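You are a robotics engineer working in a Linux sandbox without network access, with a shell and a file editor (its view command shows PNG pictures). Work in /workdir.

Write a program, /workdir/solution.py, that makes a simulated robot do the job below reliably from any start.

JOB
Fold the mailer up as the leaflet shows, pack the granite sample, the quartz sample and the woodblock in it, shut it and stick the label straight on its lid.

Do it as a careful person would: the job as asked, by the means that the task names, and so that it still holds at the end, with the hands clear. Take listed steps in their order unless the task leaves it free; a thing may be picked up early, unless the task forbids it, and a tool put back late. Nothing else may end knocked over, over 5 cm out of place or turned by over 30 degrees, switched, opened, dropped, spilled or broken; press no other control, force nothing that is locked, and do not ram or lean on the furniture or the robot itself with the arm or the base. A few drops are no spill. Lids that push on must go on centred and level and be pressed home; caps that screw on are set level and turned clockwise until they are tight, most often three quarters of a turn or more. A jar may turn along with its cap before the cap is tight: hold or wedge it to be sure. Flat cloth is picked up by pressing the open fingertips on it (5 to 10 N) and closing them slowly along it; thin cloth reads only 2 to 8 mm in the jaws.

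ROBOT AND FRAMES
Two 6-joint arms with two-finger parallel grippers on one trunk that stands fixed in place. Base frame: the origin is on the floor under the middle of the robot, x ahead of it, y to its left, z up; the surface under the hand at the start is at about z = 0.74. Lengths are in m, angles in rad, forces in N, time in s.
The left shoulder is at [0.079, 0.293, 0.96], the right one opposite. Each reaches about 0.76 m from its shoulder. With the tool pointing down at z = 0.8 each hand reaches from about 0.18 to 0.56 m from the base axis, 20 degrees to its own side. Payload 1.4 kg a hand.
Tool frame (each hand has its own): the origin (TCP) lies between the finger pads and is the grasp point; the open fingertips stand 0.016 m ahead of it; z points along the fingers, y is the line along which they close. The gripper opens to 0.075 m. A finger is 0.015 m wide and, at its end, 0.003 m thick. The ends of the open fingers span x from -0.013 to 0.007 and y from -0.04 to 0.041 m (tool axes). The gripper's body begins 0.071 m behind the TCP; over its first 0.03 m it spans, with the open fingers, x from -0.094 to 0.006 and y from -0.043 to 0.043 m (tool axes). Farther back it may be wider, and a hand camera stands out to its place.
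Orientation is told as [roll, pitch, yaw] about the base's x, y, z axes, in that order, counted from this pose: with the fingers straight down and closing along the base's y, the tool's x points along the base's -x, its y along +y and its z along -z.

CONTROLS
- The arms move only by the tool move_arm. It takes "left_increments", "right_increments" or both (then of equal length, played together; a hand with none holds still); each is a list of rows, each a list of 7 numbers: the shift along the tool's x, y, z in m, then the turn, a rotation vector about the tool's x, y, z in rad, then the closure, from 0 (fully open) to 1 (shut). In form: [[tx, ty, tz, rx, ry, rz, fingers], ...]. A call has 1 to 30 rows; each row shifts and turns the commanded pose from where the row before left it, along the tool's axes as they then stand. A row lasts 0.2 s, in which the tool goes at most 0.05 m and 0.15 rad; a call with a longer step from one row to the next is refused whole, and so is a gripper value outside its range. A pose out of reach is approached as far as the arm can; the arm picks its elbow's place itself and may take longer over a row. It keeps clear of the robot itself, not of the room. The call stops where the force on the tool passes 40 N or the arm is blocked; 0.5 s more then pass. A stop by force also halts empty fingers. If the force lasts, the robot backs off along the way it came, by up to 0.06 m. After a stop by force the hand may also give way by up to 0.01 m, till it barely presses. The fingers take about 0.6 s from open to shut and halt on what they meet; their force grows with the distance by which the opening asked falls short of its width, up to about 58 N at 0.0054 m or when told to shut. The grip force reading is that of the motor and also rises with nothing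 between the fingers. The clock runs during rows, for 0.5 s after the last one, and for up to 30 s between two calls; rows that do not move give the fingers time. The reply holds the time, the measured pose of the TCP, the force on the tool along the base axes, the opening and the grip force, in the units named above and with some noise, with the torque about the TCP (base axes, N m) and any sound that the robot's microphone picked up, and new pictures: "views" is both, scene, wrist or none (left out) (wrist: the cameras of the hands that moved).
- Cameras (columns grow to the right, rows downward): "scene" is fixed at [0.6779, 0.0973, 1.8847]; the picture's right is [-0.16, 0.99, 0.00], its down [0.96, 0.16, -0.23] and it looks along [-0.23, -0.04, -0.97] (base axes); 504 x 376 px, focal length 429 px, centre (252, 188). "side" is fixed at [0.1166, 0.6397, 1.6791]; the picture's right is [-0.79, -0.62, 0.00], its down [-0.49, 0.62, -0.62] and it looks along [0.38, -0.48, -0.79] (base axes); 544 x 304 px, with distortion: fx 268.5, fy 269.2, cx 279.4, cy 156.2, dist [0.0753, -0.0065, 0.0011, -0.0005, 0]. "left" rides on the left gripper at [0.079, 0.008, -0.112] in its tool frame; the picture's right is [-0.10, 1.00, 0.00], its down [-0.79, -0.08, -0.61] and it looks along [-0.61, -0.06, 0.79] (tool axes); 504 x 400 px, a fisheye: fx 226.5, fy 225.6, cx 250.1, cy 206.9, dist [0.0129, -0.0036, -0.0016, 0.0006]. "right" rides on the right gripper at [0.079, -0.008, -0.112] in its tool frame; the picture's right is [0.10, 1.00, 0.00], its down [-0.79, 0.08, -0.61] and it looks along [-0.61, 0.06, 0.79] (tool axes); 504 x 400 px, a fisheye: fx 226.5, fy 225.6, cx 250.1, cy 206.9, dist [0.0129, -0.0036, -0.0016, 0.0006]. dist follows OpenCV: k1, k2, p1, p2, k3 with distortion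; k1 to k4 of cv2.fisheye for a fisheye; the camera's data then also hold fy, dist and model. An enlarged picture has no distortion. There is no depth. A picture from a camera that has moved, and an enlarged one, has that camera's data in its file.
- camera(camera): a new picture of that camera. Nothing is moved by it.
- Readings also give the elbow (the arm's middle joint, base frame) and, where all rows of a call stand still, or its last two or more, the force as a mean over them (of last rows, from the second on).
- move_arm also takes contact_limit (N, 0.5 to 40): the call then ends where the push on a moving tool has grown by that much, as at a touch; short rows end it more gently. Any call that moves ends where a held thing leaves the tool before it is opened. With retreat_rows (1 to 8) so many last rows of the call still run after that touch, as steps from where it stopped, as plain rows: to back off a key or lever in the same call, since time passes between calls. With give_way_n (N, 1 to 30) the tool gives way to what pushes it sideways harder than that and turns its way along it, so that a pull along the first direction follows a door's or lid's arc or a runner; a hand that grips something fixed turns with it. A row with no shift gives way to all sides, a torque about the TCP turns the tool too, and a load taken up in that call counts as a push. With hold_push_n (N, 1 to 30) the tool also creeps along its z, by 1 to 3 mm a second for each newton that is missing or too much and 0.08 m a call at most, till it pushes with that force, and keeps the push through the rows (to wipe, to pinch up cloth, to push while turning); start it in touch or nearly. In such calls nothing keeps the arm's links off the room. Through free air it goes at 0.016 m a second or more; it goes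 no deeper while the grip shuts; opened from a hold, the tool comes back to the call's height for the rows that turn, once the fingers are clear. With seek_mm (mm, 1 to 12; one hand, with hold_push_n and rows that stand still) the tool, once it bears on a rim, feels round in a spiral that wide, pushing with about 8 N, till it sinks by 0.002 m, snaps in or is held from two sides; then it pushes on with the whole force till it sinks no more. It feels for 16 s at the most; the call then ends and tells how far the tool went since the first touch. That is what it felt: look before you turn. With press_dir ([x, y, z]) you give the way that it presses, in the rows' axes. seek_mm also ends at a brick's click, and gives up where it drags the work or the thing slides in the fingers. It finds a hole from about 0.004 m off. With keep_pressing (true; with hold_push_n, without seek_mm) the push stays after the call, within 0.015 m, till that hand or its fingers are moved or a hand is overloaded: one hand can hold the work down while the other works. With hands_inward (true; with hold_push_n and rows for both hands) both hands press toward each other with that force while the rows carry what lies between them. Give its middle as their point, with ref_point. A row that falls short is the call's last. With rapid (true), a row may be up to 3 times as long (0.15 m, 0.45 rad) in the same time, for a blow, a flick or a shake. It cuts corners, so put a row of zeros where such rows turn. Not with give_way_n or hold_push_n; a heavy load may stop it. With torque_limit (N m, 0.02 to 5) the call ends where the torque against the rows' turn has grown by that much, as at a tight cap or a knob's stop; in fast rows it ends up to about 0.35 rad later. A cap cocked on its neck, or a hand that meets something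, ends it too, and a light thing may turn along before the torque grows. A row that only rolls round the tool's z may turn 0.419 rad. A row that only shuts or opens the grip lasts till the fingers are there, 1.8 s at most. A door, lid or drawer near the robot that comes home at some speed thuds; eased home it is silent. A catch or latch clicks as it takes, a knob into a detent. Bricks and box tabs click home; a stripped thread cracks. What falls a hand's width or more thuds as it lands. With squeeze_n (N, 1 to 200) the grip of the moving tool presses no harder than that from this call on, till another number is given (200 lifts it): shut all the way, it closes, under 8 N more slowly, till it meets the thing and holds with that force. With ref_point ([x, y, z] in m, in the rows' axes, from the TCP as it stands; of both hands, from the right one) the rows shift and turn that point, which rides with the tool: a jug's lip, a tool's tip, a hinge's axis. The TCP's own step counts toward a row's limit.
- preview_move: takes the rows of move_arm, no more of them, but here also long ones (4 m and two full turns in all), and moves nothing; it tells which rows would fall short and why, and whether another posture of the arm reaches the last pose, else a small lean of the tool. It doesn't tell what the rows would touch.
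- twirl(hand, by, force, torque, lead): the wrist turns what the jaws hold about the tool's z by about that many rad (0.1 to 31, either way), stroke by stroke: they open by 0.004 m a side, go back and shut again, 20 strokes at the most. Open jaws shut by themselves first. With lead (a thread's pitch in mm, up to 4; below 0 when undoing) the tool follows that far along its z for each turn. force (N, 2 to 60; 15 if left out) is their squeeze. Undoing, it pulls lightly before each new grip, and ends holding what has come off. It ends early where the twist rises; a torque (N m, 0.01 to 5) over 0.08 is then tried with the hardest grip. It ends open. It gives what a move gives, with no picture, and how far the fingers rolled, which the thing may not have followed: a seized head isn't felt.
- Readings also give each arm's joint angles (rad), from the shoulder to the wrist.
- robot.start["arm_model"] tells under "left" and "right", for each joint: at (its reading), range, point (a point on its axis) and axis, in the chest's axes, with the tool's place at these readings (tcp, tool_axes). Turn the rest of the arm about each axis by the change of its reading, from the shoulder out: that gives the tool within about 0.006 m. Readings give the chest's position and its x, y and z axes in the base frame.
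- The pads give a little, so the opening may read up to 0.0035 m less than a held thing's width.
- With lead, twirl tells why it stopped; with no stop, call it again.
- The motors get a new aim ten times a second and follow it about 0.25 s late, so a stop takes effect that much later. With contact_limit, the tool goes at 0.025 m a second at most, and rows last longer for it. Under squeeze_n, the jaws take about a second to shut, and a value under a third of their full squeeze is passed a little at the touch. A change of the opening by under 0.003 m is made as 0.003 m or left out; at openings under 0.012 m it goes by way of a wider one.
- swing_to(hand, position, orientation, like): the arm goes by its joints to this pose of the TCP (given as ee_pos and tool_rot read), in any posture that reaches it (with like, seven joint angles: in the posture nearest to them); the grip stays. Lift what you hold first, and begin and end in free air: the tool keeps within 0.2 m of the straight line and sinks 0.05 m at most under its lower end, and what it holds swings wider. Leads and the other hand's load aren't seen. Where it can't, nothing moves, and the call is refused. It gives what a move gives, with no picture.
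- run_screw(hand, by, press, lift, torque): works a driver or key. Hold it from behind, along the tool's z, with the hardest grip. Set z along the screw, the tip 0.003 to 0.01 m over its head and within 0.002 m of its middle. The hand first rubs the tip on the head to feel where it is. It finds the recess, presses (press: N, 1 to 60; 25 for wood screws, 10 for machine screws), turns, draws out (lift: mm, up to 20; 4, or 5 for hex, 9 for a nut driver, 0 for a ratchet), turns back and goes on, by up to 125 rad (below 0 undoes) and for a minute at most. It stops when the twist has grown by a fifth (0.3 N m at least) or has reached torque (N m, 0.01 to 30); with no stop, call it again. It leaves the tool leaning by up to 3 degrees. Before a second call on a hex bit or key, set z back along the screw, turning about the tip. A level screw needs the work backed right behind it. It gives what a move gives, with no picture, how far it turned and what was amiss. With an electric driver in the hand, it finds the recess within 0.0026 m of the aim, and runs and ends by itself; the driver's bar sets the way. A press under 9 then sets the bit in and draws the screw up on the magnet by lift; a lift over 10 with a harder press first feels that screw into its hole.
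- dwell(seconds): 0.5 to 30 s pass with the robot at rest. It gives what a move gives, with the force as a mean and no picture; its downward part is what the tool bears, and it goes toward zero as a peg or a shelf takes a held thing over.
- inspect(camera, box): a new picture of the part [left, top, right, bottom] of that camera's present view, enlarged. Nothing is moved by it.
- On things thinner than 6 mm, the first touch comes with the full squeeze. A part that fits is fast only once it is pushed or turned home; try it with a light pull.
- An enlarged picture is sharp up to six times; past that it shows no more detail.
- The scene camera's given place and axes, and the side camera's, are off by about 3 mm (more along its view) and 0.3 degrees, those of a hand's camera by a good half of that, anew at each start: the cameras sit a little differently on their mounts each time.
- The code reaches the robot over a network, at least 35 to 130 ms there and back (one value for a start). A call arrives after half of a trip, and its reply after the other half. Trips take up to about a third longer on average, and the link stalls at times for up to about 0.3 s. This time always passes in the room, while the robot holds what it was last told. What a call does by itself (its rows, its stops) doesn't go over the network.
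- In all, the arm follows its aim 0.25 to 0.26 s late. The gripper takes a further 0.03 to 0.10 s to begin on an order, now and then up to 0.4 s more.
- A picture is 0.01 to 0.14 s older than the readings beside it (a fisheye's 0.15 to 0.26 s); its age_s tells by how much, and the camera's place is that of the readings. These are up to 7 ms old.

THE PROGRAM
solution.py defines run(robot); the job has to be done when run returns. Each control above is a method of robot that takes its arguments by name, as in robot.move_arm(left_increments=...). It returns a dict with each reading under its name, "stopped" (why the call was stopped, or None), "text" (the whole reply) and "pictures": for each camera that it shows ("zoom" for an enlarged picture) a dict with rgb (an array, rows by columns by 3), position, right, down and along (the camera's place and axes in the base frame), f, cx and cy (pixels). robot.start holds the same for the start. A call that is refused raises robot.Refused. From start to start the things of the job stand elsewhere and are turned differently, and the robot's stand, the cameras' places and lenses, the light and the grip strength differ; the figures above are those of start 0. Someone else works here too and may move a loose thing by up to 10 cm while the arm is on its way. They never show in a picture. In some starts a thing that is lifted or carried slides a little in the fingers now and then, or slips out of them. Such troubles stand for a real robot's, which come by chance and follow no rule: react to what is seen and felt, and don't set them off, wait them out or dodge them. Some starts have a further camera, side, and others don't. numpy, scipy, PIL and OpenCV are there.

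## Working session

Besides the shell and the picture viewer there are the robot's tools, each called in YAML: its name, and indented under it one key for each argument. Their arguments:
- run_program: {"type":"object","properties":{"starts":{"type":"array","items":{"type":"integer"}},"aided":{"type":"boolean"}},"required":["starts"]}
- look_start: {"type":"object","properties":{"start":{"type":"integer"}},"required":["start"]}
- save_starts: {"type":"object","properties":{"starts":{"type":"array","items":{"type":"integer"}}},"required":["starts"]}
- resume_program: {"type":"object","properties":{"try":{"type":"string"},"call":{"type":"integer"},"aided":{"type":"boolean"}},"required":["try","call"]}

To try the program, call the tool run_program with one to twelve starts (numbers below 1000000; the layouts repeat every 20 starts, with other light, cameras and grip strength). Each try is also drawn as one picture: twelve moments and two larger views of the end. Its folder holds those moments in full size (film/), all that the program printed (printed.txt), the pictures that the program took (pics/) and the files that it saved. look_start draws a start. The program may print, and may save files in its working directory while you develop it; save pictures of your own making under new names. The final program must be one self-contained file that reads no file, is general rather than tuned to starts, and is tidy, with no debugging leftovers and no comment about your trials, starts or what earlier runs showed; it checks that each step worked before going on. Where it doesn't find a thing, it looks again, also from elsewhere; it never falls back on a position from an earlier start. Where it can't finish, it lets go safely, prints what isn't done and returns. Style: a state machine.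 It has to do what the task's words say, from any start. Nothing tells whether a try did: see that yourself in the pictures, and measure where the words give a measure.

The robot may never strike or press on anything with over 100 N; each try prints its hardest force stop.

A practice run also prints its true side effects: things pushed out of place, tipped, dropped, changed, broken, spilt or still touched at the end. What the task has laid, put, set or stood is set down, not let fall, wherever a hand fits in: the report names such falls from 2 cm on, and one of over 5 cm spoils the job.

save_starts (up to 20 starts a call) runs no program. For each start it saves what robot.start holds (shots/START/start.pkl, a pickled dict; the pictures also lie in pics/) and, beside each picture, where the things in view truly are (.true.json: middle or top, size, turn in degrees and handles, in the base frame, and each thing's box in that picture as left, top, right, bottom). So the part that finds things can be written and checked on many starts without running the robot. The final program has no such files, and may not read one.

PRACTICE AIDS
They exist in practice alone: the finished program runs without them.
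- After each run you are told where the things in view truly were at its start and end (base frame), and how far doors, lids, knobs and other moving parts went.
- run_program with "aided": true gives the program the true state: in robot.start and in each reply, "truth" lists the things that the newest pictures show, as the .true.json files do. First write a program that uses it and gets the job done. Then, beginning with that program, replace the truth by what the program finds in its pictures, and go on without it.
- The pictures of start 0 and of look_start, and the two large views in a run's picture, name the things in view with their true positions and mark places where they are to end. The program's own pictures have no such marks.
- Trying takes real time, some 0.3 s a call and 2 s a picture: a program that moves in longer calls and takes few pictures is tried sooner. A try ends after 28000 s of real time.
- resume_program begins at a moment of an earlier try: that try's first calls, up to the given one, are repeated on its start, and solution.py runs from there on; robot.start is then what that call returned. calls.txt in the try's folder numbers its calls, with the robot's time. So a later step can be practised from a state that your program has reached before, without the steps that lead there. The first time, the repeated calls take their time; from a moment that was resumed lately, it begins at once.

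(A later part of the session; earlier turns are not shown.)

```bash
cd /workdir && cat src/j_lid.py
```

```text
COVER = Flap((0, 59, 64.5), (0, 0, 1), 114.4, (0, -1, 0))


class Closing(Packing):
    """The states that bend the lid's flaps and shut it."""

    def twist_wing(self):
        """Pushed from behind, a wing takes the lid along; so it is gripped from above and twisted forward first."""
        flap = Flap(COVER.at(self.angle("lid"), 70) + (92, 0, 0), (1, 0, 0), 54.5, (0, -1, 0))

        def grip(angle, out=0.0):
            pose = 90 - angle, 40, 0
            return dict(at=flap.at(angle, 31) + out * hand_up(pose), tool=pose)

        start = self.angle("wing")
        self.work([dict(at=(200, 0, 180), tool=(60, 35, 0), gap=50, pad=0), grip(start, 55), dict(grip(start), pace=15),
                   dict(gap=0, rows=4)], rest=2, squeeze_n=200)
        self.note("gripped")
        self.require_grip(self.hand, "the wing")
        self.work([grip(a) for a in sweep(start, 105, 6)], rest=2)
        self.note("twisted", (self.hand, "side"))
        self.work([grip(a) for a in sweep(105, 57, 7)] + [dict(gap=30, rows=3), grip(57, 55)], rest=1)
        self.note("wing let go")
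        self.mailer = self.mailer.folded({self.hand + " wing": 53})

    def push_wing(self):
        """The shut fingertips come from the side and swing the wing on until it nearly meets the lid."""
        flap = Flap(COVER.at(self.angle("lid"), 55) + (92, 0, 0), (1, 0, 0), 54.5, (0, -1, 0))

        def finger(a, force=1.7):
            at = flap.at(a, 42, np.interp(a, (0, 70), (8, 3))) - (0, 4 * cos_sin(a)[0] * bool(force), 0)
            return dict(at=at, push=flap.push(a, 0, force),
                        tool=blend(a, (0, 60, 110, 165), [(0, 4, 60), (0, 12, 58), (0, 40, 45), (0, 58, 20)]))

        start = self.angle("wing") - 30
        first = finger(start, 0)
        self.work([dict(first, at=first["at"] + (60, -20, 25), gap=0, pad=0), dict(at=first["at"] + (40, 0, 0)), first])
        self.work([finger(a) for a in sweep(start + 20, 162, 9)], rest=2)
        self.note("wing")
        if np.linalg.norm(self.place_of(self.hand) - self.aim_of(self.hand)) > 14:
            raise Trouble(f"the {self.hand} wing does not bend over")
        self.rig.wait(8)
        self.work([finger(a, 0) for a in sweep(162, 75, 22)] + [dict(at=(150, -10, 135))], rest=2)
        self.note("wing bent", (self.hand, "side"))
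        self.mailer = self.mailer.folded({self.hand + " wing": 95})

    def wings(self):
        """Bends one wing."""
        self.hand = "left" if self.mailer.angles["left wing"] < 80 else "right"
        self.in_work = "lid", self.hand + " wing"
        self.steady()
        if self.angle("wing") < 38:
            self.twist_wing()
        self.push_wing()
        if self.hand == "right":
            return "tuck"
        self.work(helper=self.let_go_of_front())
        return "wings"

    @staticmethod
    def tuck_flap(lid, u=0.0):
        """The tuck flap for a lid shut by so many degrees; its angle counts from upright."""
        return Flap(COVER.at(lid, COVER.length) + (u, 0, 0), (0, 0, 1), 57.6, (0, -1, 0))

    def tuck(self):
        """The tuck flap is taken by its corner and cranked over."""
        self.hand, self.in_work = "right", ("lid", "tuck")
        if self.angle("tuck") > 35:
            return "shut"
        self.steady()
        leaning, start = self.angle("lid"), max(self.angle("tuck"), 0)

        def grip(angle, out=0.0, force=0.0):
            lid = np.interp(angle, (start, 40, 105), (leaning, 0, -27))
            pose = rot(EY, -math.radians(lid + angle)) @ tool(90, 48)
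            at = self.tuck_flap(lid, 46).at(lid + angle, 32) - out * rot(EZ, math.pi / 2) @ pose[:, 2]
            return dict(at=at, tool=pose, push=(0, force * (1.2 - lid / 20), 0))

        self.work([dict(at=(170, 20, 200), tool=(60, 45, 0)), dict(grip(start, 60), gap=70, pad=0), dict(grip(start), pace=15),
                   dict(gap=0, rows=4)], rest=2, squeeze_n=200)
        self.note("gripped", (self.hand, "side"))
        self.require_grip(self.hand, "the tuck flap")
        self.work([grip(a, force=1) for a in sweep(start, 105, 6)], rest=1)
        self.note("cranked", (self.hand, "side"))
        if np.linalg.norm(self.place_of(self.hand) - self.aim_of(self.hand)) > 28:
            raise Trouble("the tuck flap does not bend over")
        self.rig.wait(10)
        self.work([grip(a) for a in sweep(105, 60, 8)] + [dict(gap=30, rows=3), grip(60, 60)], rest=1)
        self.note("tuck bent", (self.hand, "side"))
        self.mailer = self.mailer.folded({"lid": -5, "tuck": 59})
        return "shut"

    def astride(self, lid, tuck, gap=46, bending=2.6, closing=0.0, further=0.0):
        """The waypoint with one fingertip on the tuck flap and the other finger behind the lid."""
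        flap, swing = self.tuck_flap(lid, 36), np.interp(lid, (5, 60), (-4, 28))
        radius = np.interp(lid, (10, 50, 70), (45, 43, 34)) + further
        return dict(at=flap.at(lid + tuck, radius, 1.5) + (0, 0, 3), tool=rot(EY, -math.radians(swing)) @ tool(90, 42), gap=gap, pad=1,
                    push=flap.push(lid + tuck, 0, bending) + COVER.push(lid, 0, closing), rows=3)

    @staticmethod
    def behind_lid(lid, closing=0.0):
        """The helper's waypoint with its shut fingertips on the back of the lid."""
        pose = rot(EY, math.radians(np.interp(lid, (25, 60), (8, 0)))) @ tool(-90, 45)
        return dict(at=COVER.at(lid, 92, 4) - (48, 0, 0), tool=pose, gap=0, pad=0, push=COVER.push(lid, 0, closing), rows=3)

    def lag(self, hand, way):
        """How far (mm) a hand's fingertips trail their aim along a way."""
        return (self.aim_of(hand) - self.place_of(hand)) @ way

    def give_up_lid(self, why):
        """Lets the lid come back and takes the hands out of its way."""
        _, v, z = self.aim_of("left")
        self.work([dict(push=(0, 0, 0), gap=72, rows=3), dict(at=(36, min(self.aim_of("right")[1] + 20, 10), 240), pace=15)],
                  [dict(push=(0, 0, 0), rows=3), dict(at=(-60, max(v, 70), max(z, 200)), pace=15)])
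        raise Trouble(why)

    def bend_tuck_in(self, lid, tuck):
        """The fingertip lands on the tuck flap and pushes it down; the lid gives way a little meanwhile."""
        for further in (-3, -11):
            first, bending = self.astride(lid, tuck, 68, 0, further=further), 2.6 * 47 / (45 + further)
            above = dict(first, at=first["at"] + (0, 0, 22))
            self.work([above], rest=2)
            miss = (self.place_of(self.hand) - self.aim_of(self.hand)) * (0, 1, 0)
            self.note("over", (self.hand, "side"))
            way = [first, dict(first, push=(0, 0, -2)), self.astride(lid + 6, tuck + 13, 68, 0.85 * bending, further=further)]
            way += [self.astride(lid + shut, bent, gap, bending, further=further)
                    for shut, bent, gap in ((5, max(90, tuck + 25), 66), (4, 102, 64), (3, 114, 62))]
            self.work([dict(point, at=point["at"] - miss) for point in way], rest=2)
            bent = self.glance({"lid": (lid + 4, lid + 19), "tuck": (114, 85, 55)})["tuck"]
            self.note("pushed %.0f" % bent, (self.hand, "side"))
            if bent > 78 and self.place_of(self.hand)[2] > self.aim_of(self.hand)[2] - 8:
                return
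            u, v, z = self.place_of(self.hand)
            self.work([dict(at=(u, v, z), push=(0, 0, 0), rows=2), dict(at=(u, above["at"][1] - 24, z), gap=75, pace=12),
                       dict(at=above["at"] - (0, 24, 0), pace=12)])
        self.give_up_lid("the fingertip has slid off the tuck flap")

    def draw_lid_down(self, start):
        """The jaws narrow astride the lid's edge and draw it part of the way down. Returns about how far it has come."""
        extra = 0.0
        for lid in (start + 8, *(a for a in (17, 26, 35) if a > start + 12)):
            closing = np.interp(lid - max(start, 0), (10, 20, 35), (1.6, 2.4, 3.0)) + extra
            self.work([self.astride(lid, 109, 46, 2.8, closing, -3)], rest=1, squeeze_n=8)
            self.note("drawn %d %.1f" % (lid, closing))
            extra = np.clip(extra + 0.09 * self.lag("right", COVER.along(lid + 70)), -1, 2.5)
        return max(lid - 8, start + 6)

    def tuck_in(self, start):
        """The helper pushes the lid on while the fingertip holds the tuck flap at its stop, until its edge is inside.

        Each hand pushes the harder the more it trails."""
        waiting = self.behind_lid(start - 25)
        self.work(helper=[dict(waiting, at=(-150, waiting["at"][1], 190), rows=1), dict(waiting, at=waiting["at"] + (0, 0, 30)),
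                          waiting, self.behind_lid(start - 8), self.behind_lid(start, 1.2)], rest=1)
        self.note("backed", (self.hand, "side"))
        for force in (4.2, 5.0, 5.8):
            bending, closing = force, 2.4
            for lid in (start + 4, *(a for a in (40, 47, 53, 58, 63, 67) if a > start + 7)):
                self.work([self.astride(lid, 116, 64, bending, further=4)], [self.behind_lid(lid, closing)], rest=1)
                self.note("pushed %d %.1f %.1f" % (lid, bending, closing), (self.hand, "side") if lid in (47, 58, 67) else None)
                astray, stuck = self.lag("right", COVER.along(lid + 206)), self.lag("left", COVER.along(lid + 90))
                if lid < 55 and abs(astray) > 22:
                    self.give_up_lid("the fingertip has lost the tuck flap")
                bending, closing = force + np.clip(0.1 * astray, -0.8, 2), 2.4 + np.clip(0.12 * stuck, -1, 2.5)
            if stuck < 7:
                return
            start = 44
            self.work([self.astride(a, 116, 64, force, further=4) for a in (58, 46)], [self.behind_lid(a, 1) for a in (58, 46)], rest=2)
        self.give_up_lid("the tuck flap has come down on the front wall")

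    def shut(self):
        """One hand keeps the tuck flap bent in while the lid is brought down, and the other presses the lid home."""
        self.hand, self.in_work = "right", ("lid", "tuck")
        aside = self.let_go_of_front() if self.pressing("left") else [dict(at=(-170, -59, 190))]
        self.work([dict(at=(130, -10, 235), tool=(70, 45, 0))], aside + [dict(at=(-170, 0, 190), tool=(-90, 45, 0), gap=0)], rest=2)
        self.observe(self.hand, {"lid": (self.angle("lid"), 15, 30, 55), "tuck": 60})
        if self.angle("lid") > 45:
            raise Trouble("the lid hangs too low for its flap to be tucked in")
        self.bend_tuck_in(self.angle("lid"), self.angle("tuck"))
        self.tuck_in(self.draw_lid_down(self.angle("lid")))
        u, v, z = self.place_of("right")
        self.work([dict(at=(u, v - 8, z + 4), push=(0, 0, 0), gap=72, rows=3), dict(at=(u + 10, v - 22, z + 30), pace=12),
                   dict(at=(130, -50, 150), tool=(70, 36, 0), pad=0)], [self.behind_lid(70, 2.6)], squeeze_n=200)
        self.note("let go", (self.hand, "side"))
        self.work([dict(at=(130, -50, 130), tool=(60, 25, 0))],
                  [self.behind_lid(80, 3), self.behind_lid(90, 4), self.behind_lid(90, 8)], rest=2)
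        self.note("pressed", (self.hand, "side"))
        if self.lag("left", -EZ) > 9:
            self.give_up_lid("the lid does not go home")
        self.work(helper=self.lift_off("left", 135) + [dict(at=(-170, -59, 135), tool=(-90, 33, 0), gap=36)], rest=1)
        self.mailer = self.mailer.folded({"tuck": 88})
        self.observe(self.hand, {"lid": (91, 65, 45, 25)})
        self.note("shut", ("side", "scene"))
        self.require("lid", 84)
        return "take_label"
```

```bash
cd /workdir && cat src/g_work.py src/e_rig.py
```

```text
BERTHS = (-52, 0, 52)
LIKELY = {**dict.fromkeys(NAMES, (0, 20, 50, 88)), "lid": (0, 11, 35, 66, 91)}
OTHER = {"left": "right", "right": "left"}
SHOULDER = {hand: np.array([0.06, 0.3 * s, 0.96]) for hand, s in SIDE.items()}


def misplacement(mailer, goal):
    """How far the mailer is from a pose, in units of 8 mm and 3 degrees."""
    return max(abs(wrap(goal.yaw - mailer.yaw)) / 0.05, np.linalg.norm((goal.p - mailer.p)[:2]) / 0.008)


class Flap:
    """A panel that turns about its crease, from `out` toward `up`; all in the mailer's frame (mm, degrees, N)."""

    def __init__(self, crease, out, length, up=(0, 0, 1)):
        self.crease, self.out, self.up = np.array(crease, float), np.array(out, float), np.array(up, float)
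        self.length = length

    def along(self, angle):
        c, s = cos_sin(angle)
        return self.out * c + self.up * s

    def at(self, angle, radius, behind=0.0):
        return self.crease + self.along(angle) * radius - self.along(angle + 90) * behind

    def push(self, angle, inward, onward):
        return self.along(angle + 90) * onward - self.along(angle) * inward


def hand_up(pose):
    """The way from the fingertips to the wrist in the mailer's frame."""
    return -(rot(EZ, math.pi / 2) @ tool(*pose))[:, 2]


def blend(x, marks, values):
    return np.array([np.interp(x, marks, column) for column in zip(*values)])


def sweep(first, last, step):
    return np.linspace(first, last, math.ceil(abs(last - first) / step) + 1)


def land(u, v, z=CARD, push=4.0, over=110.0, **aim):
    """The way down onto a level surface, ending with a push on it."""
    return [dict(at=(u, v, over), push=(0, 0, 0), **aim), dict(at=(u, v, z + 14)), dict(at=(u, v, z - 1), pace=4),
            dict(push=(0, 0, -push))]


class Bench:
    """Moves and looks in the mailer's own frame.

    Ways are written for the right hand as the one that acts and the left as its helper, in mm, degrees and N,
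    with the tool as (heading, tilt, lean) and a heading of 0 toward the lid. For the left hand they are mirrored."""

    def __init__(self, robot):
        self.rig = Rig(robot)
        self.arms = self.rig.arms
        self.mailer = self.station = None
        self.hand, self.attempt = "right", 0
        self.in_work, self.doubtful = (), ()
        self.blocks, self.berths = [], list(BERTHS)
        self.clicks_before = {}

    def to_base(self, point):
        flip, out = np.array([-SIDE[self.hand], 1, 1]), dict(point)
        if "at" in point:
            out["at"] = self.mailer.at(*flip * point["at"])
        if "push" in point:
            out["push"] = self.mailer.R @ (flip * point["push"])
        if "tool" in point:
            R = point["tool"] if np.ndim(point["tool"]) == 2 else tool(*point["tool"])
            mirror = np.diag([1, flip[0], 1])
            out["tool"] = self.mailer.R @ rot(EZ, math.pi / 2) @ mirror @ R @ mirror
        for key, factor in (("pad", int(flip[0])), ("gap", MM), ("pace", MM)):
            if key in point:
                out[key] = point[key] * factor
        return out

    def ways(self, act, helper):
        return {hand: [self.to_base(p) for p in way]
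                for hand, way in ((self.hand, act), (OTHER[self.hand], helper)) if way}

    def work(self, act=(), helper=(), rest=0, **options):
        self.rig.go(self.ways(act, helper), rest, **options)

    def place_of(self, hand):
        """Where a hand's fingertips are, as the ways name places."""
        return (self.arms[hand].tip - self.mailer.p) @ self.mailer.R / MM * (-SIDE[self.hand], 1, 1)

    def aim_of(self, hand):
        return (self.arms[hand].aim["at"] - self.mailer.p) @ self.mailer.R / MM * (-SIDE[self.hand], 1, 1)

    def lift_off(self, hand, height=110.0, gap=8.0):
        """The way straight up from wherever the hand is. The jaws part first, as card can wedge between shut ones."""
        u, v, z = self.aim_of(hand)
        return [dict(push=(0, 0, 0)), dict(gap=max(gap, self.arms[hand].aim["gap"] / MM), rows=2), dict(at=(u, v, max(z, height)))]

    def pressing(self, hand):
        return np.any(self.arms[hand].aim["push"])

    def require_grip(self, hand, what):
        if self.arms[hand].width < 0.0008:
            raise Trouble(f"{what} is not in the jaws")

    def press_on(self, hand, spot, push, pose):
        """Sets a hand's shut fingertips down on a narrow spot; what it misses from just above is made up for."""
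        role, spot = "act" if hand == self.hand else "helper", np.array(spot, float)
        over = dict(at=(*spot[:2], max(self.aim_of(hand)[2], spot[2] + 15)), tool=pose, gap=0, pad=0, push=(0, 0, 0))
        self.work(**{role: [over, dict(at=spot + (0, 0, 10), pace=15)]}, rest=2)
        spot -= (self.place_of(hand) - self.aim_of(hand)) * (1, 1, 0)
        self.work(**{role: [dict(at=spot - (0, 0, 1), pace=4), dict(push=(0, 0, -push), rows=3)]}, rest=2)

    def park(self, *hands):
        """Takes hands up and back to their own sides, out of the scene camera's way."""
        ways = {}
        for hand in hands:
            at = self.arms[hand].aim["at"]
            ways[hand] = [dict(push=NO_PUSH), dict(at=np.r_[at[:2], max(at[2], 0.88)], pace=0.04),
                          dict(at=np.array([0.21, 0.46 * SIDE[hand], 0.93]), tool=tool(40 * SIDE[hand]), pad=0, pace=0.04)]
        self.rig.go(ways)

    def match(self, view, expect):
        """The mailer as it best fits a view, with these guesses for its panels' angles, and how well it does."""
        doubt = np.diag([0.008, 0.008, 0.001, 0.003, 0.003, 0.04]) ** 2

        def fit(guess, handicap):
            seen, _, agreeing = fit_mailer(view, guess, doubt, dict.fromkeys(expect, 8.0))
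            return agreeing - gainsaying(view, seen) - handicap, seen, guess

        guesses = itertools.product(*map(np.atleast_1d, expect.values()))
        fits = [fit(self.mailer.folded(dict(zip(expect, angles))), 10 * (k > 0)) for k, angles in enumerate(guesses)]
        likeliest = sorted(fits, key=merit_of)[-6:]
        if likeliest[-1][0] < 150:
            fits += [fit(search_near(view, guess), 25) for _, _, guess in likeliest]
        return max(fits, key=merit_of)[:2]

    def observe(self, hand=None, expect=None):
        """Finds the mailer anew, and the angles of the panels that `expect` has guesses for, the likeliest first.

        A place other than the known one has to be seen twice; the other hand's and the scene camera are asked if need be."""
        doubts = {name: self.mailer.angles[name] for name in self.doubtful}
        expect = {**{name: (now, *(a for a in LIKELY[name] if abs(a - now) > 9)) for name, now in doubts.items()}, **(expect or {})}
        fits = []
        for camera in (hand, hand, OTHER[hand], None) if hand else (None,):
            if len(fits) == 1:
                self.rig.wait(0.5)
            view = self.rig.look(camera) if camera else self.rig.overview(self.mailer.at(0, 47, 0))
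            agreeing, seen = self.match(view, expect)
            witnesses = [self.mailer] * (agreeing >= 40) + [other for _, other in fits] * (agreeing >= 120)
            if any(misplacement(seen, other) < 0.8 for other in witnesses):
                break
            fits.append((agreeing, seen))
        else:
            agreeing, seen = max(fits, key=merit_of)
        if agreeing < 40:
            raise Trouble("the mailer is not to be made out")
        self.mailer = Mailer(seen.p, rot(EZ, seen.yaw), seen.angles)
        return agreeing

    def glance(self, expect):
        """The angles of some panels as the acting hand sees them from close by; the mailer's place is left as it is."""
        return self.match(self.rig.look(self.hand), expect)[1].angles

    def angle(self, part):
        """How far a panel is folded; of a pair, the one on the acting hand's side."""
        return self.mailer.angles[part if part in PANELS else f"{self.hand} {part}"]

    def require(self, name, least):
        if self.mailer.angles[name] < least:
            raise Trouble(f"the {name} panel is folded by {self.mailer.angles[name]:.0f} degrees only")

TIP = 0.016
OPEN = 0.075
STIFFNESS = np.array([88.0, 78.0, 82.0, 10.5, 10.2, 10.5])
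FLEX = np.array([0.0026, 0.0007, 0.0013, 0.007, 0.008, 0.0126])
FRICTION = np.radians([0.15, 0.4, 0.45, 0.35, 0.2, 0.15])
NO_PUSH = np.zeros(3)


class Trouble(Exception):
    """A step could not be carried out as planned."""


def cross_matrix(v):
    return np.cross(np.eye(3), v)


def hand_skin():
    """Points on the hand (tool frame, fingers shut), and which finger's opening moves each of them."""
    points = [(x, side * y, h, side) for h, back, thick in ((0, 5, 2), (12, 16, 5), (30, 33, 9), (52, 54, 19), (68, 94, 26))
              for x in np.linspace(-back, 7, 2 + back // 18) for y in (0, thick) for side in (-1, 1)]
    points += [(x, y, h, 0) for x in np.linspace(-96, 7, 6) for y in np.linspace(-43, 43, 5) for h in (80, 105)]
    points += [(30 * c - 44, 30 * s, h, 0) for c, s in map(cos_sin, range(0, 360, 45)) for h in (125, 145, 165)]
    points += [(*(18 * unit(way) + (86, 0, 137)), 0) for way in itertools.product((-1, 0, 1), repeat=3) if any(way)]
    points += [(x, 0, 137, 0) for x in (10, 30, 50)]
    points = np.array(points, float)
    return np.c_[points[:, :2] * MM, TIP - points[:, 2] * MM], points[:, 3]


SKIN, SKIN_FINGER = hand_skin()
TRUNK = Box((0, 0, 0), (0.328, 0.8, 0.128), TABLE)


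def skin_at(p, R, gap):
    return p + (SKIN + np.outer(SKIN_FINGER, EY) * gap / 2) @ R.T


class Arm:
    """One arm: how it truly stands for its readings, and what to command for a wanted pose and push.

    An aim is a dict: `at`, the place of the fingertips (of one of them with `pad` = +-1); `tool`, the tool's axes;
    `gap`, the opening; `push`, the force that the tips are to exert."""

    def __init__(self, hand, reading):
        self.hand = hand
        self.home = solve_arm(hand, np.array([0.38, 0.3 * SIDE[hand], 0.85]), DOWN)
        self.set_errors(np.zeros(15))
        self.reading, self.aim = reading, {"pad": 0, "push": NO_PUSH, "gap": reading[hand + "_width"]}
        self.let_be()
        (p, R), camera = self.commanded, Picture(reading["pictures"][hand])
        self.camera = R.T @ (camera.position - p), camera.axes @ R

    def set_errors(self, errors):
        """The joints' offsets, the camera's shift and turn on its mount, and the tool's shift at the home pose."""
        self.offsets, self.mount = errors[:6], errors[6:12]
        self.shift = errors[12:] + chain(self.hand, self.home)[2] - chain(self.hand, self.home + self.offsets)[2]

    def let_be(self):
        """Takes the present pose as the commanded one, as the robot does after a stop."""
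        self.commanded, self.in_step = self.read_pose, False
        self.aim = {**self.aim, "at": self.tip, "tool": self.pose[1], "push": NO_PUSH}
        self.drag = np.zeros(6)

    @property
    def read_pose(self):
        return np.array(self.reading[self.hand + "_ee_pos"]), from_rpy(self.reading[self.hand + "_tool_rot"])

    @property
    def angles(self):
        """The joint readings; the tool's pose tells them more steadily, except near a straight elbow."""
        read, q = np.delete(np.array(self.reading[self.hand + "_joint angles"]), 2), solve_arm(self.hand, *self.read_pose)
        return q if np.abs(q - read).max() < 0.03 else read

    @property
    def width(self):
        return self.reading[self.hand + "_width"]

    @property
    def squeeze(self):
        return self.reading[self.hand + "_finger_force"]

    @property
    def push(self):
        return -np.array(self.reading.get(self.hand + "_mean force", self.reading[self.hand + "_wrist_force"]))

    @property
    def true_angles(self):
        points, axes, p, _ = chain(self.hand, self.angles)
        load = self.push if np.any(self.aim["push"]) else NO_PUSH
        return self.angles + self.offsets - FLEX * (np.cross(axes, p - points) @ load)

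    @property
    def pose(self):
        _, _, p, R = chain(self.hand, self.true_angles)
        return p + self.shift, R

    @property
    def tip(self):
        p, R = self.pose
        return p + R @ self.tip_offset(self.aim)

    @staticmethod
    def tip_offset(aim):
        return np.array([0, aim["pad"] * aim["gap"] / 2, TIP])

    def tcp(self, aim):
        return aim["at"] - aim["tool"] @ self.tip_offset(aim), aim["tool"]

    def joints(self, aim):
        p, R = self.tcp(aim)
        return solve_arm(self.hand, p - self.shift, R)

    def wanted(self, aim):
        """The joint angles to command for an aim, with the joints' offsets and their give under its push allowed for."""
        q = self.joints(aim)
        points, axes, _, _ = chain(self.hand, q)
        torque = np.cross(axes, aim["at"] - self.shift - points) @ aim.get("push", NO_PUSH)
        return q - self.offsets + torque * (1 / STIFFNESS + FLEX)

    def off_trunk(self, aim):
        """How far (m) the commanded hand stays from the robot's trunk, where the robot reckons with open fingers."""
        return TRUNK.distance(skin_at(*chain(self.hand, self.wanted(aim))[2:], OPEN)).min()

    def eased(self, aim):
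        """The aim with the tool turned about its tips just so far that it stays off the joints' stops and the trunk."""
        def room(turned):
            p, R = self.tcp(turned)
            return min(margin(self.hand, p - self.shift, R, self.offsets) - 0.04, 6 * (self.off_trunk(turned) - 0.011))

        for _ in range(40):
            if room(aim) > 0:
                break
            aim = max(({**aim, "tool": aim["tool"] @ rot(axis, turn)} for axis in np.eye(3) for turn in (-0.01, 0.01)), key=room)
        return aim

    def steps(self, way):
        """The aims of a way, one for each row. `pace` (m) and `rows` in a waypoint slow its stretch down."""
        a, out = self.aim, []
        for point in way:
            b = {key: point.get(key, a[key]) for key in a}
            a = {**a, "pad": b["pad"], "at": self.tcp(a)[0] + a["tool"] @ self.tip_offset({**a, "pad": b["pad"]})}
            b["at"] = point.get("at", a["at"])
            turn = rotvec(a["tool"].T @ b["tool"])
            if np.linalg.norm(turn) > 2:
                turn = max(turn, turn - 2 * math.pi * unit(turn), key=lambda t: margin(
                    self.hand, (self.tcp(a)[0] + self.tcp(b)[0]) / 2, a["tool"] @ from_rotvec(t / 2)))
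            first, last = self.joints(a), self.joints(b)
            count = math.ceil(max(point.get("rows", 1), np.linalg.norm(b["at"] - a["at"]) / point.get("pace", 0.03),
                                  np.linalg.norm(turn) / 0.12, np.linalg.norm(b["push"] - a["push"]) / 6,
                                  np.abs(last - first).max() / 0.14,
                                  abs(b["gap"] - a["gap"]) / 0.025) - 1e-9)
            for t in np.arange(1, count + 1) / count:
                out.append({**{key: a[key] + (b[key] - a[key]) * t for key in ("at", "gap", "push")},
                            "tool": a["tool"] @ from_rotvec(turn * t), "pad": b["pad"]})
            a = b
        return out

    def leeway(self, aim, boxes=()):
        """How far (m) the arm stays from the boxes and the trunk at this aim; ten degrees to a joint's stop count as 0.01."""
        room = margin(self.hand, *self.tcp(aim)) / 17.5
        if room <= 0:
            return room
        points, radii = self.bulk(aim)
        return min(room, self.off_trunk(aim), *((box.distance(points) - radii).min() for box in (TRUNK, *boxes)))

    def bulk(self, aim):
        """The centres and radii of balls that stand for the hand and the forearm."""
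        joints = chain(self.hand, self.joints(aim))[0]
        points = np.r_[np.linspace(joints[2], joints[3], 6), joints[4:], skin_at(*self.tcp(aim), aim["gap"])]
        return points, np.where(np.arange(len(points)) < 8, 0.045, 0)

    def commands(self, aims):
        """The poses to command for these aims, with the joints' friction allowed for."""
        out, drag = [], self.drag
        last = self.joints(self.aim)
        for aim in map(self.eased, aims):
            q = self.joints(aim)
            if q[2] < 0.1:
                raise Trouble(f"the {self.hand} hand does not reach there")
            drag = np.clip(drag + (q - last) / 0.006, -1, 1)
            wanted = self.wanted(aim) + drag * FRICTION
            out.append((chain(self.hand, np.clip(wanted, Q_LOW + 0.03, Q_HIGH - 0.03))[2:], drag, aim))
            last = q
        return out

    def place_view(self, view, q):
        """Puts a hand camera's view where it truly was at these joint readings; returns how the errors move it."""
        points, axes, p, R = chain(self.hand, q + self.offsets)
        place = p + R @ (self.camera[0] + self.mount[:3])
        view.position, view.axes = place + self.shift, self.camera[1] @ from_rotvec(self.mount[3:]).T @ R.T
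        home_points, home_axes, home, _ = chain(self.hand, self.home + self.offsets)
        moves = np.cross(axes, place - points) - np.cross(home_axes, home - home_points)
        return np.block([[moves.T, R, np.zeros((3, 3)), np.eye(3)], [axes.T, np.zeros((3, 3)), R, np.zeros((3, 3))]])


class Rig:
    """The robot's two arms and its cameras, all in the true base frame."""

    def __init__(self, robot):
        self.robot = robot
        self.arms = {hand: Arm(hand, robot.start) for hand in SIDE}
        self.scene_error = np.zeros(6)
        self.scene = None
        self.clicks = 0

    def take(self, reading):
        self.clicks += str(reading.get("heard")).count("click")
        for arm in self.arms.values():
            arm.reading = reading

    def rows_for(self, aims):
        """The robot's rows for the hands' aims: for each hand the numbers, the commanded pose, the drag and the aim."""
        rows, poses = [], {hand: self.arms[hand].commanded for hand in aims}
        for plan in zip(*(self.arms[hand].commands(a) for hand, a in aims.items())):
            plan = dict(zip(aims, plan))
            steps = {hand: (plan[hand][0][0] - p, rotvec(R.T @ plan[hand][0][1])) for hand, (p, R) in poses.items()}
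            parts = 1 + int(max(max(np.linalg.norm(s) / 0.049, np.linalg.norm(t) / 0.148) for s, t in steps.values()))
            for _ in range(parts):
                row = {}
                for hand, (shift, turn) in steps.items():
                    (p, R), (_, drag, aim) = poses[hand], plan[hand]
                    poses[hand] = p + shift / parts, R @ from_rotvec(turn / parts)
                    numbers = [*(R.T @ shift / parts), *(turn / parts), np.clip(1 - aim["gap"] / OPEN, 0, 1)]
                    row[hand] = [float(n) for n in numbers], poses[hand], drag, aim
                rows.append(row)
        return rows

    def get_in_step(self, hand):
        """Rows are steps from the robot's commanded pose, which is only roughly known after a stop; a swing sets it anew."""
        arm = self.arms[hand]
        p, R = arm.commanded
        try:
            self.take(self.robot.swing_to(hand=hand, position=p.tolist(), orientation=to_rpy(R).tolist(),
                                          like=list(arm.reading[hand + "_joint angles"])))
            arm.in_step = True
        except self.robot.Refused:
            pass

    def move(self, ways, rest=0, carrying=False, **options):
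        """Plays the hands' ways together, then `rest` rows that stand still. Returns False if it was stopped.

        Card that passes out of the jaws stops the robot as a lost load does; unless `carrying`, the move goes on."""
        for hand, arm in self.arms.items():
            if not arm.in_step and not np.any(arm.aim["push"]) and arm.aim["gap"] > arm.width - 0.001 and arm.tip[2] > TABLE + 0.085:
                self.get_in_step(hand)
        aims = {hand: self.arms[hand].steps(way) for hand, way in ways.items()}
        count = max(map(len, aims.values())) + rest
        rows = self.rows_for({hand: a + a[-1:] * (count - len(a)) for hand, a in aims.items()})
        while rows:
            size = math.ceil(len(rows) / math.ceil(len(rows) / 30))
            chunk, rows = rows[:size], rows[size:]
            try:
                reply = self.robot.move_arm(**{h + "_increments": [r[h][0] for r in chunk] for h in chunk[0]}, **options)
            except self.robot.Refused as refusal:
                raise Trouble(f"a move was refused: {refusal}")
            self.take(reply)
            if reply["stopped"]:
                self.wait(1.0)
            lost = re.search(r"row (\d+).*left the tool", reply["text"])
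            if lost and not carrying:
                rows = chunk[min(int(lost[1]), len(chunk) - 1):] + rows
                for arm in self.arms.values():
                    arm.commanded, arm.in_step = arm.read_pose, False
                rows = self.rows_for({hand: [row[hand][3] if hand in row else arm.aim for row in rows]
                                      for hand, arm in self.arms.items()})
                continue
            for hand, (_, *state) in chunk[-1].items():
                self.arms[hand].commanded, self.arms[hand].drag, self.arms[hand].aim = state
            if reply["stopped"] or "out of reach" in reply["text"]:
                for hand in SIDE if reply["stopped"] else chunk[0]:
                    self.arms[hand].let_be()
                return False
        return True

    def go(self, ways, rest=0, **options):
        """A move that has to run to its end."""
        if not self.move(ways, rest, **options):
            raise Trouble("a move was stopped on its way")

    def wait(self, seconds):
        self.take(self.robot.dwell(seconds=seconds))

    def snap(self, hand):
        """A picture of a hand's camera, taken with the arm at rest, and the joint readings that place it."""
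        arm = self.arms[hand]
        for _ in range(3):
            (p, R), view = arm.read_pose, View(self.robot.camera(camera=hand)["pictures"][hand])
            if np.linalg.norm(p + R @ arm.camera[0] - view.position) < 0.004:
                break
            self.wait(0.6)
        return view, arm.true_angles - arm.offsets

    def look(self, hand):
        view, q = self.snap(hand)
        self.arms[hand].place_view(view, q)
        return view

    def place_scene(self, view):
        view.position = view.nominal[0] + self.scene_error[:3]
        view.axes = view.nominal[1] @ from_rotvec(self.scene_error[3:]).T
        return view

    def overview(self, around=None, half=0.3):
        """A picture of the scene camera, enlarged around a place if one is given."""
        if around is None or self.scene is None:
            view = self.scene = View(self.robot.camera(camera="scene")["pictures"]["scene"])
        else:
            height, width = self.scene.red.shape
            size = half * self.scene.f[0] / np.linalg.norm(around - self.scene.position) * np.array([width / height, 1])
            middle = self.scene.project(around)
            box = np.clip(np.r_[middle - size, middle + size], 0, [width, height] * 2)
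            view = View(self.robot.inspect(camera="scene", box=[int(b) for b in box])["pictures"]["zoom"])
        view.nominal = view.position, view.axes
        return self.place_scene(view)

    def calibrate(self, shots, scene, blank):
        """Finds the arms' and the cameras' errors from pictures of the flat blank.

        Returns the blank and how many pictures the worse of the two hands has added."""
        arm_spread = np.r_[np.radians([0.7, 0.6, 0.7, 2.8, 2.2, 2.4]), [0.0016] * 3, [0.003] * 3, [0.003] * 3]
        prior = np.diag(1 / np.r_[arm_spread, arm_spread, [0.003] * 3, [0.004] * 3, 0.03, 0.03, 0.1] ** 2)
        noise = np.diag([0.0008] * 3 + [0.003] * 3) ** 2
        x, doubt, used = np.zeros(39), np.linalg.inv(prior), []
        start = np.array([*blank.p[:2], blank.yaw])
        for searches in ([(40, 28, 18, 12, 8, 5, 3), (16, 10, 6, 4, 3)], [(24, 14, 8, 5, 3), (8, 5, 3)], [(6, 4, 3, 3)]):
            knowledge, pull, used = prior.copy(), -prior @ x, []
            for hand, view, q in [("scene", scene, None)] + shots:
                H = np.zeros((6, 39))
                if hand == "scene":
                    self.place_scene(view)
                    H[:, 30:36] = np.eye(6)
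                else:
                    first = 15 * list(SIDE).index(hand)
                    H[:, first:first + 15] = self.arms[hand].place_view(view, q)
                H[:3] -= cross_matrix(blank.p - view.position) @ H[3:]
                H = -H
                H[[0, 1, 5], [36, 37, 38]] = 1
                spread = H @ doubt @ H.T + noise
                seen, told, agreeing = max((fit_mailer(view, blank, 4 * spread, reaches=r) for r in searches),
                                           key=lambda fit: fit[2])
                miss = np.r_[seen.p - blank.p, rotvec(seen.R @ blank.R.T)]
                blur = np.linalg.inv(told + np.eye(6))
                if agreeing >= 130:
                    weight = np.linalg.inv(blur + noise) / (1 + miss @ np.linalg.solve(blur + spread, miss) / 20)
                    knowledge += H.T @ weight @ H
                    pull += H.T @ weight @ miss
                    used.append(hand)
            doubt = np.linalg.inv(knowledge)
            x = x + doubt @ pull
            for arm, errors in zip(self.arms.values(), (x[:15], x[15:30])):
                arm.set_errors(errors)
            self.scene_error = x[30:36]
            blank = Mailer.lying(*(start + x[36:]))
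        for arm in self.arms.values():
            arm.aim = {**arm.aim, "at": arm.tip, "tool": arm.pose[1]}
        return blank, min(used.count(hand) for hand in SIDE)
```

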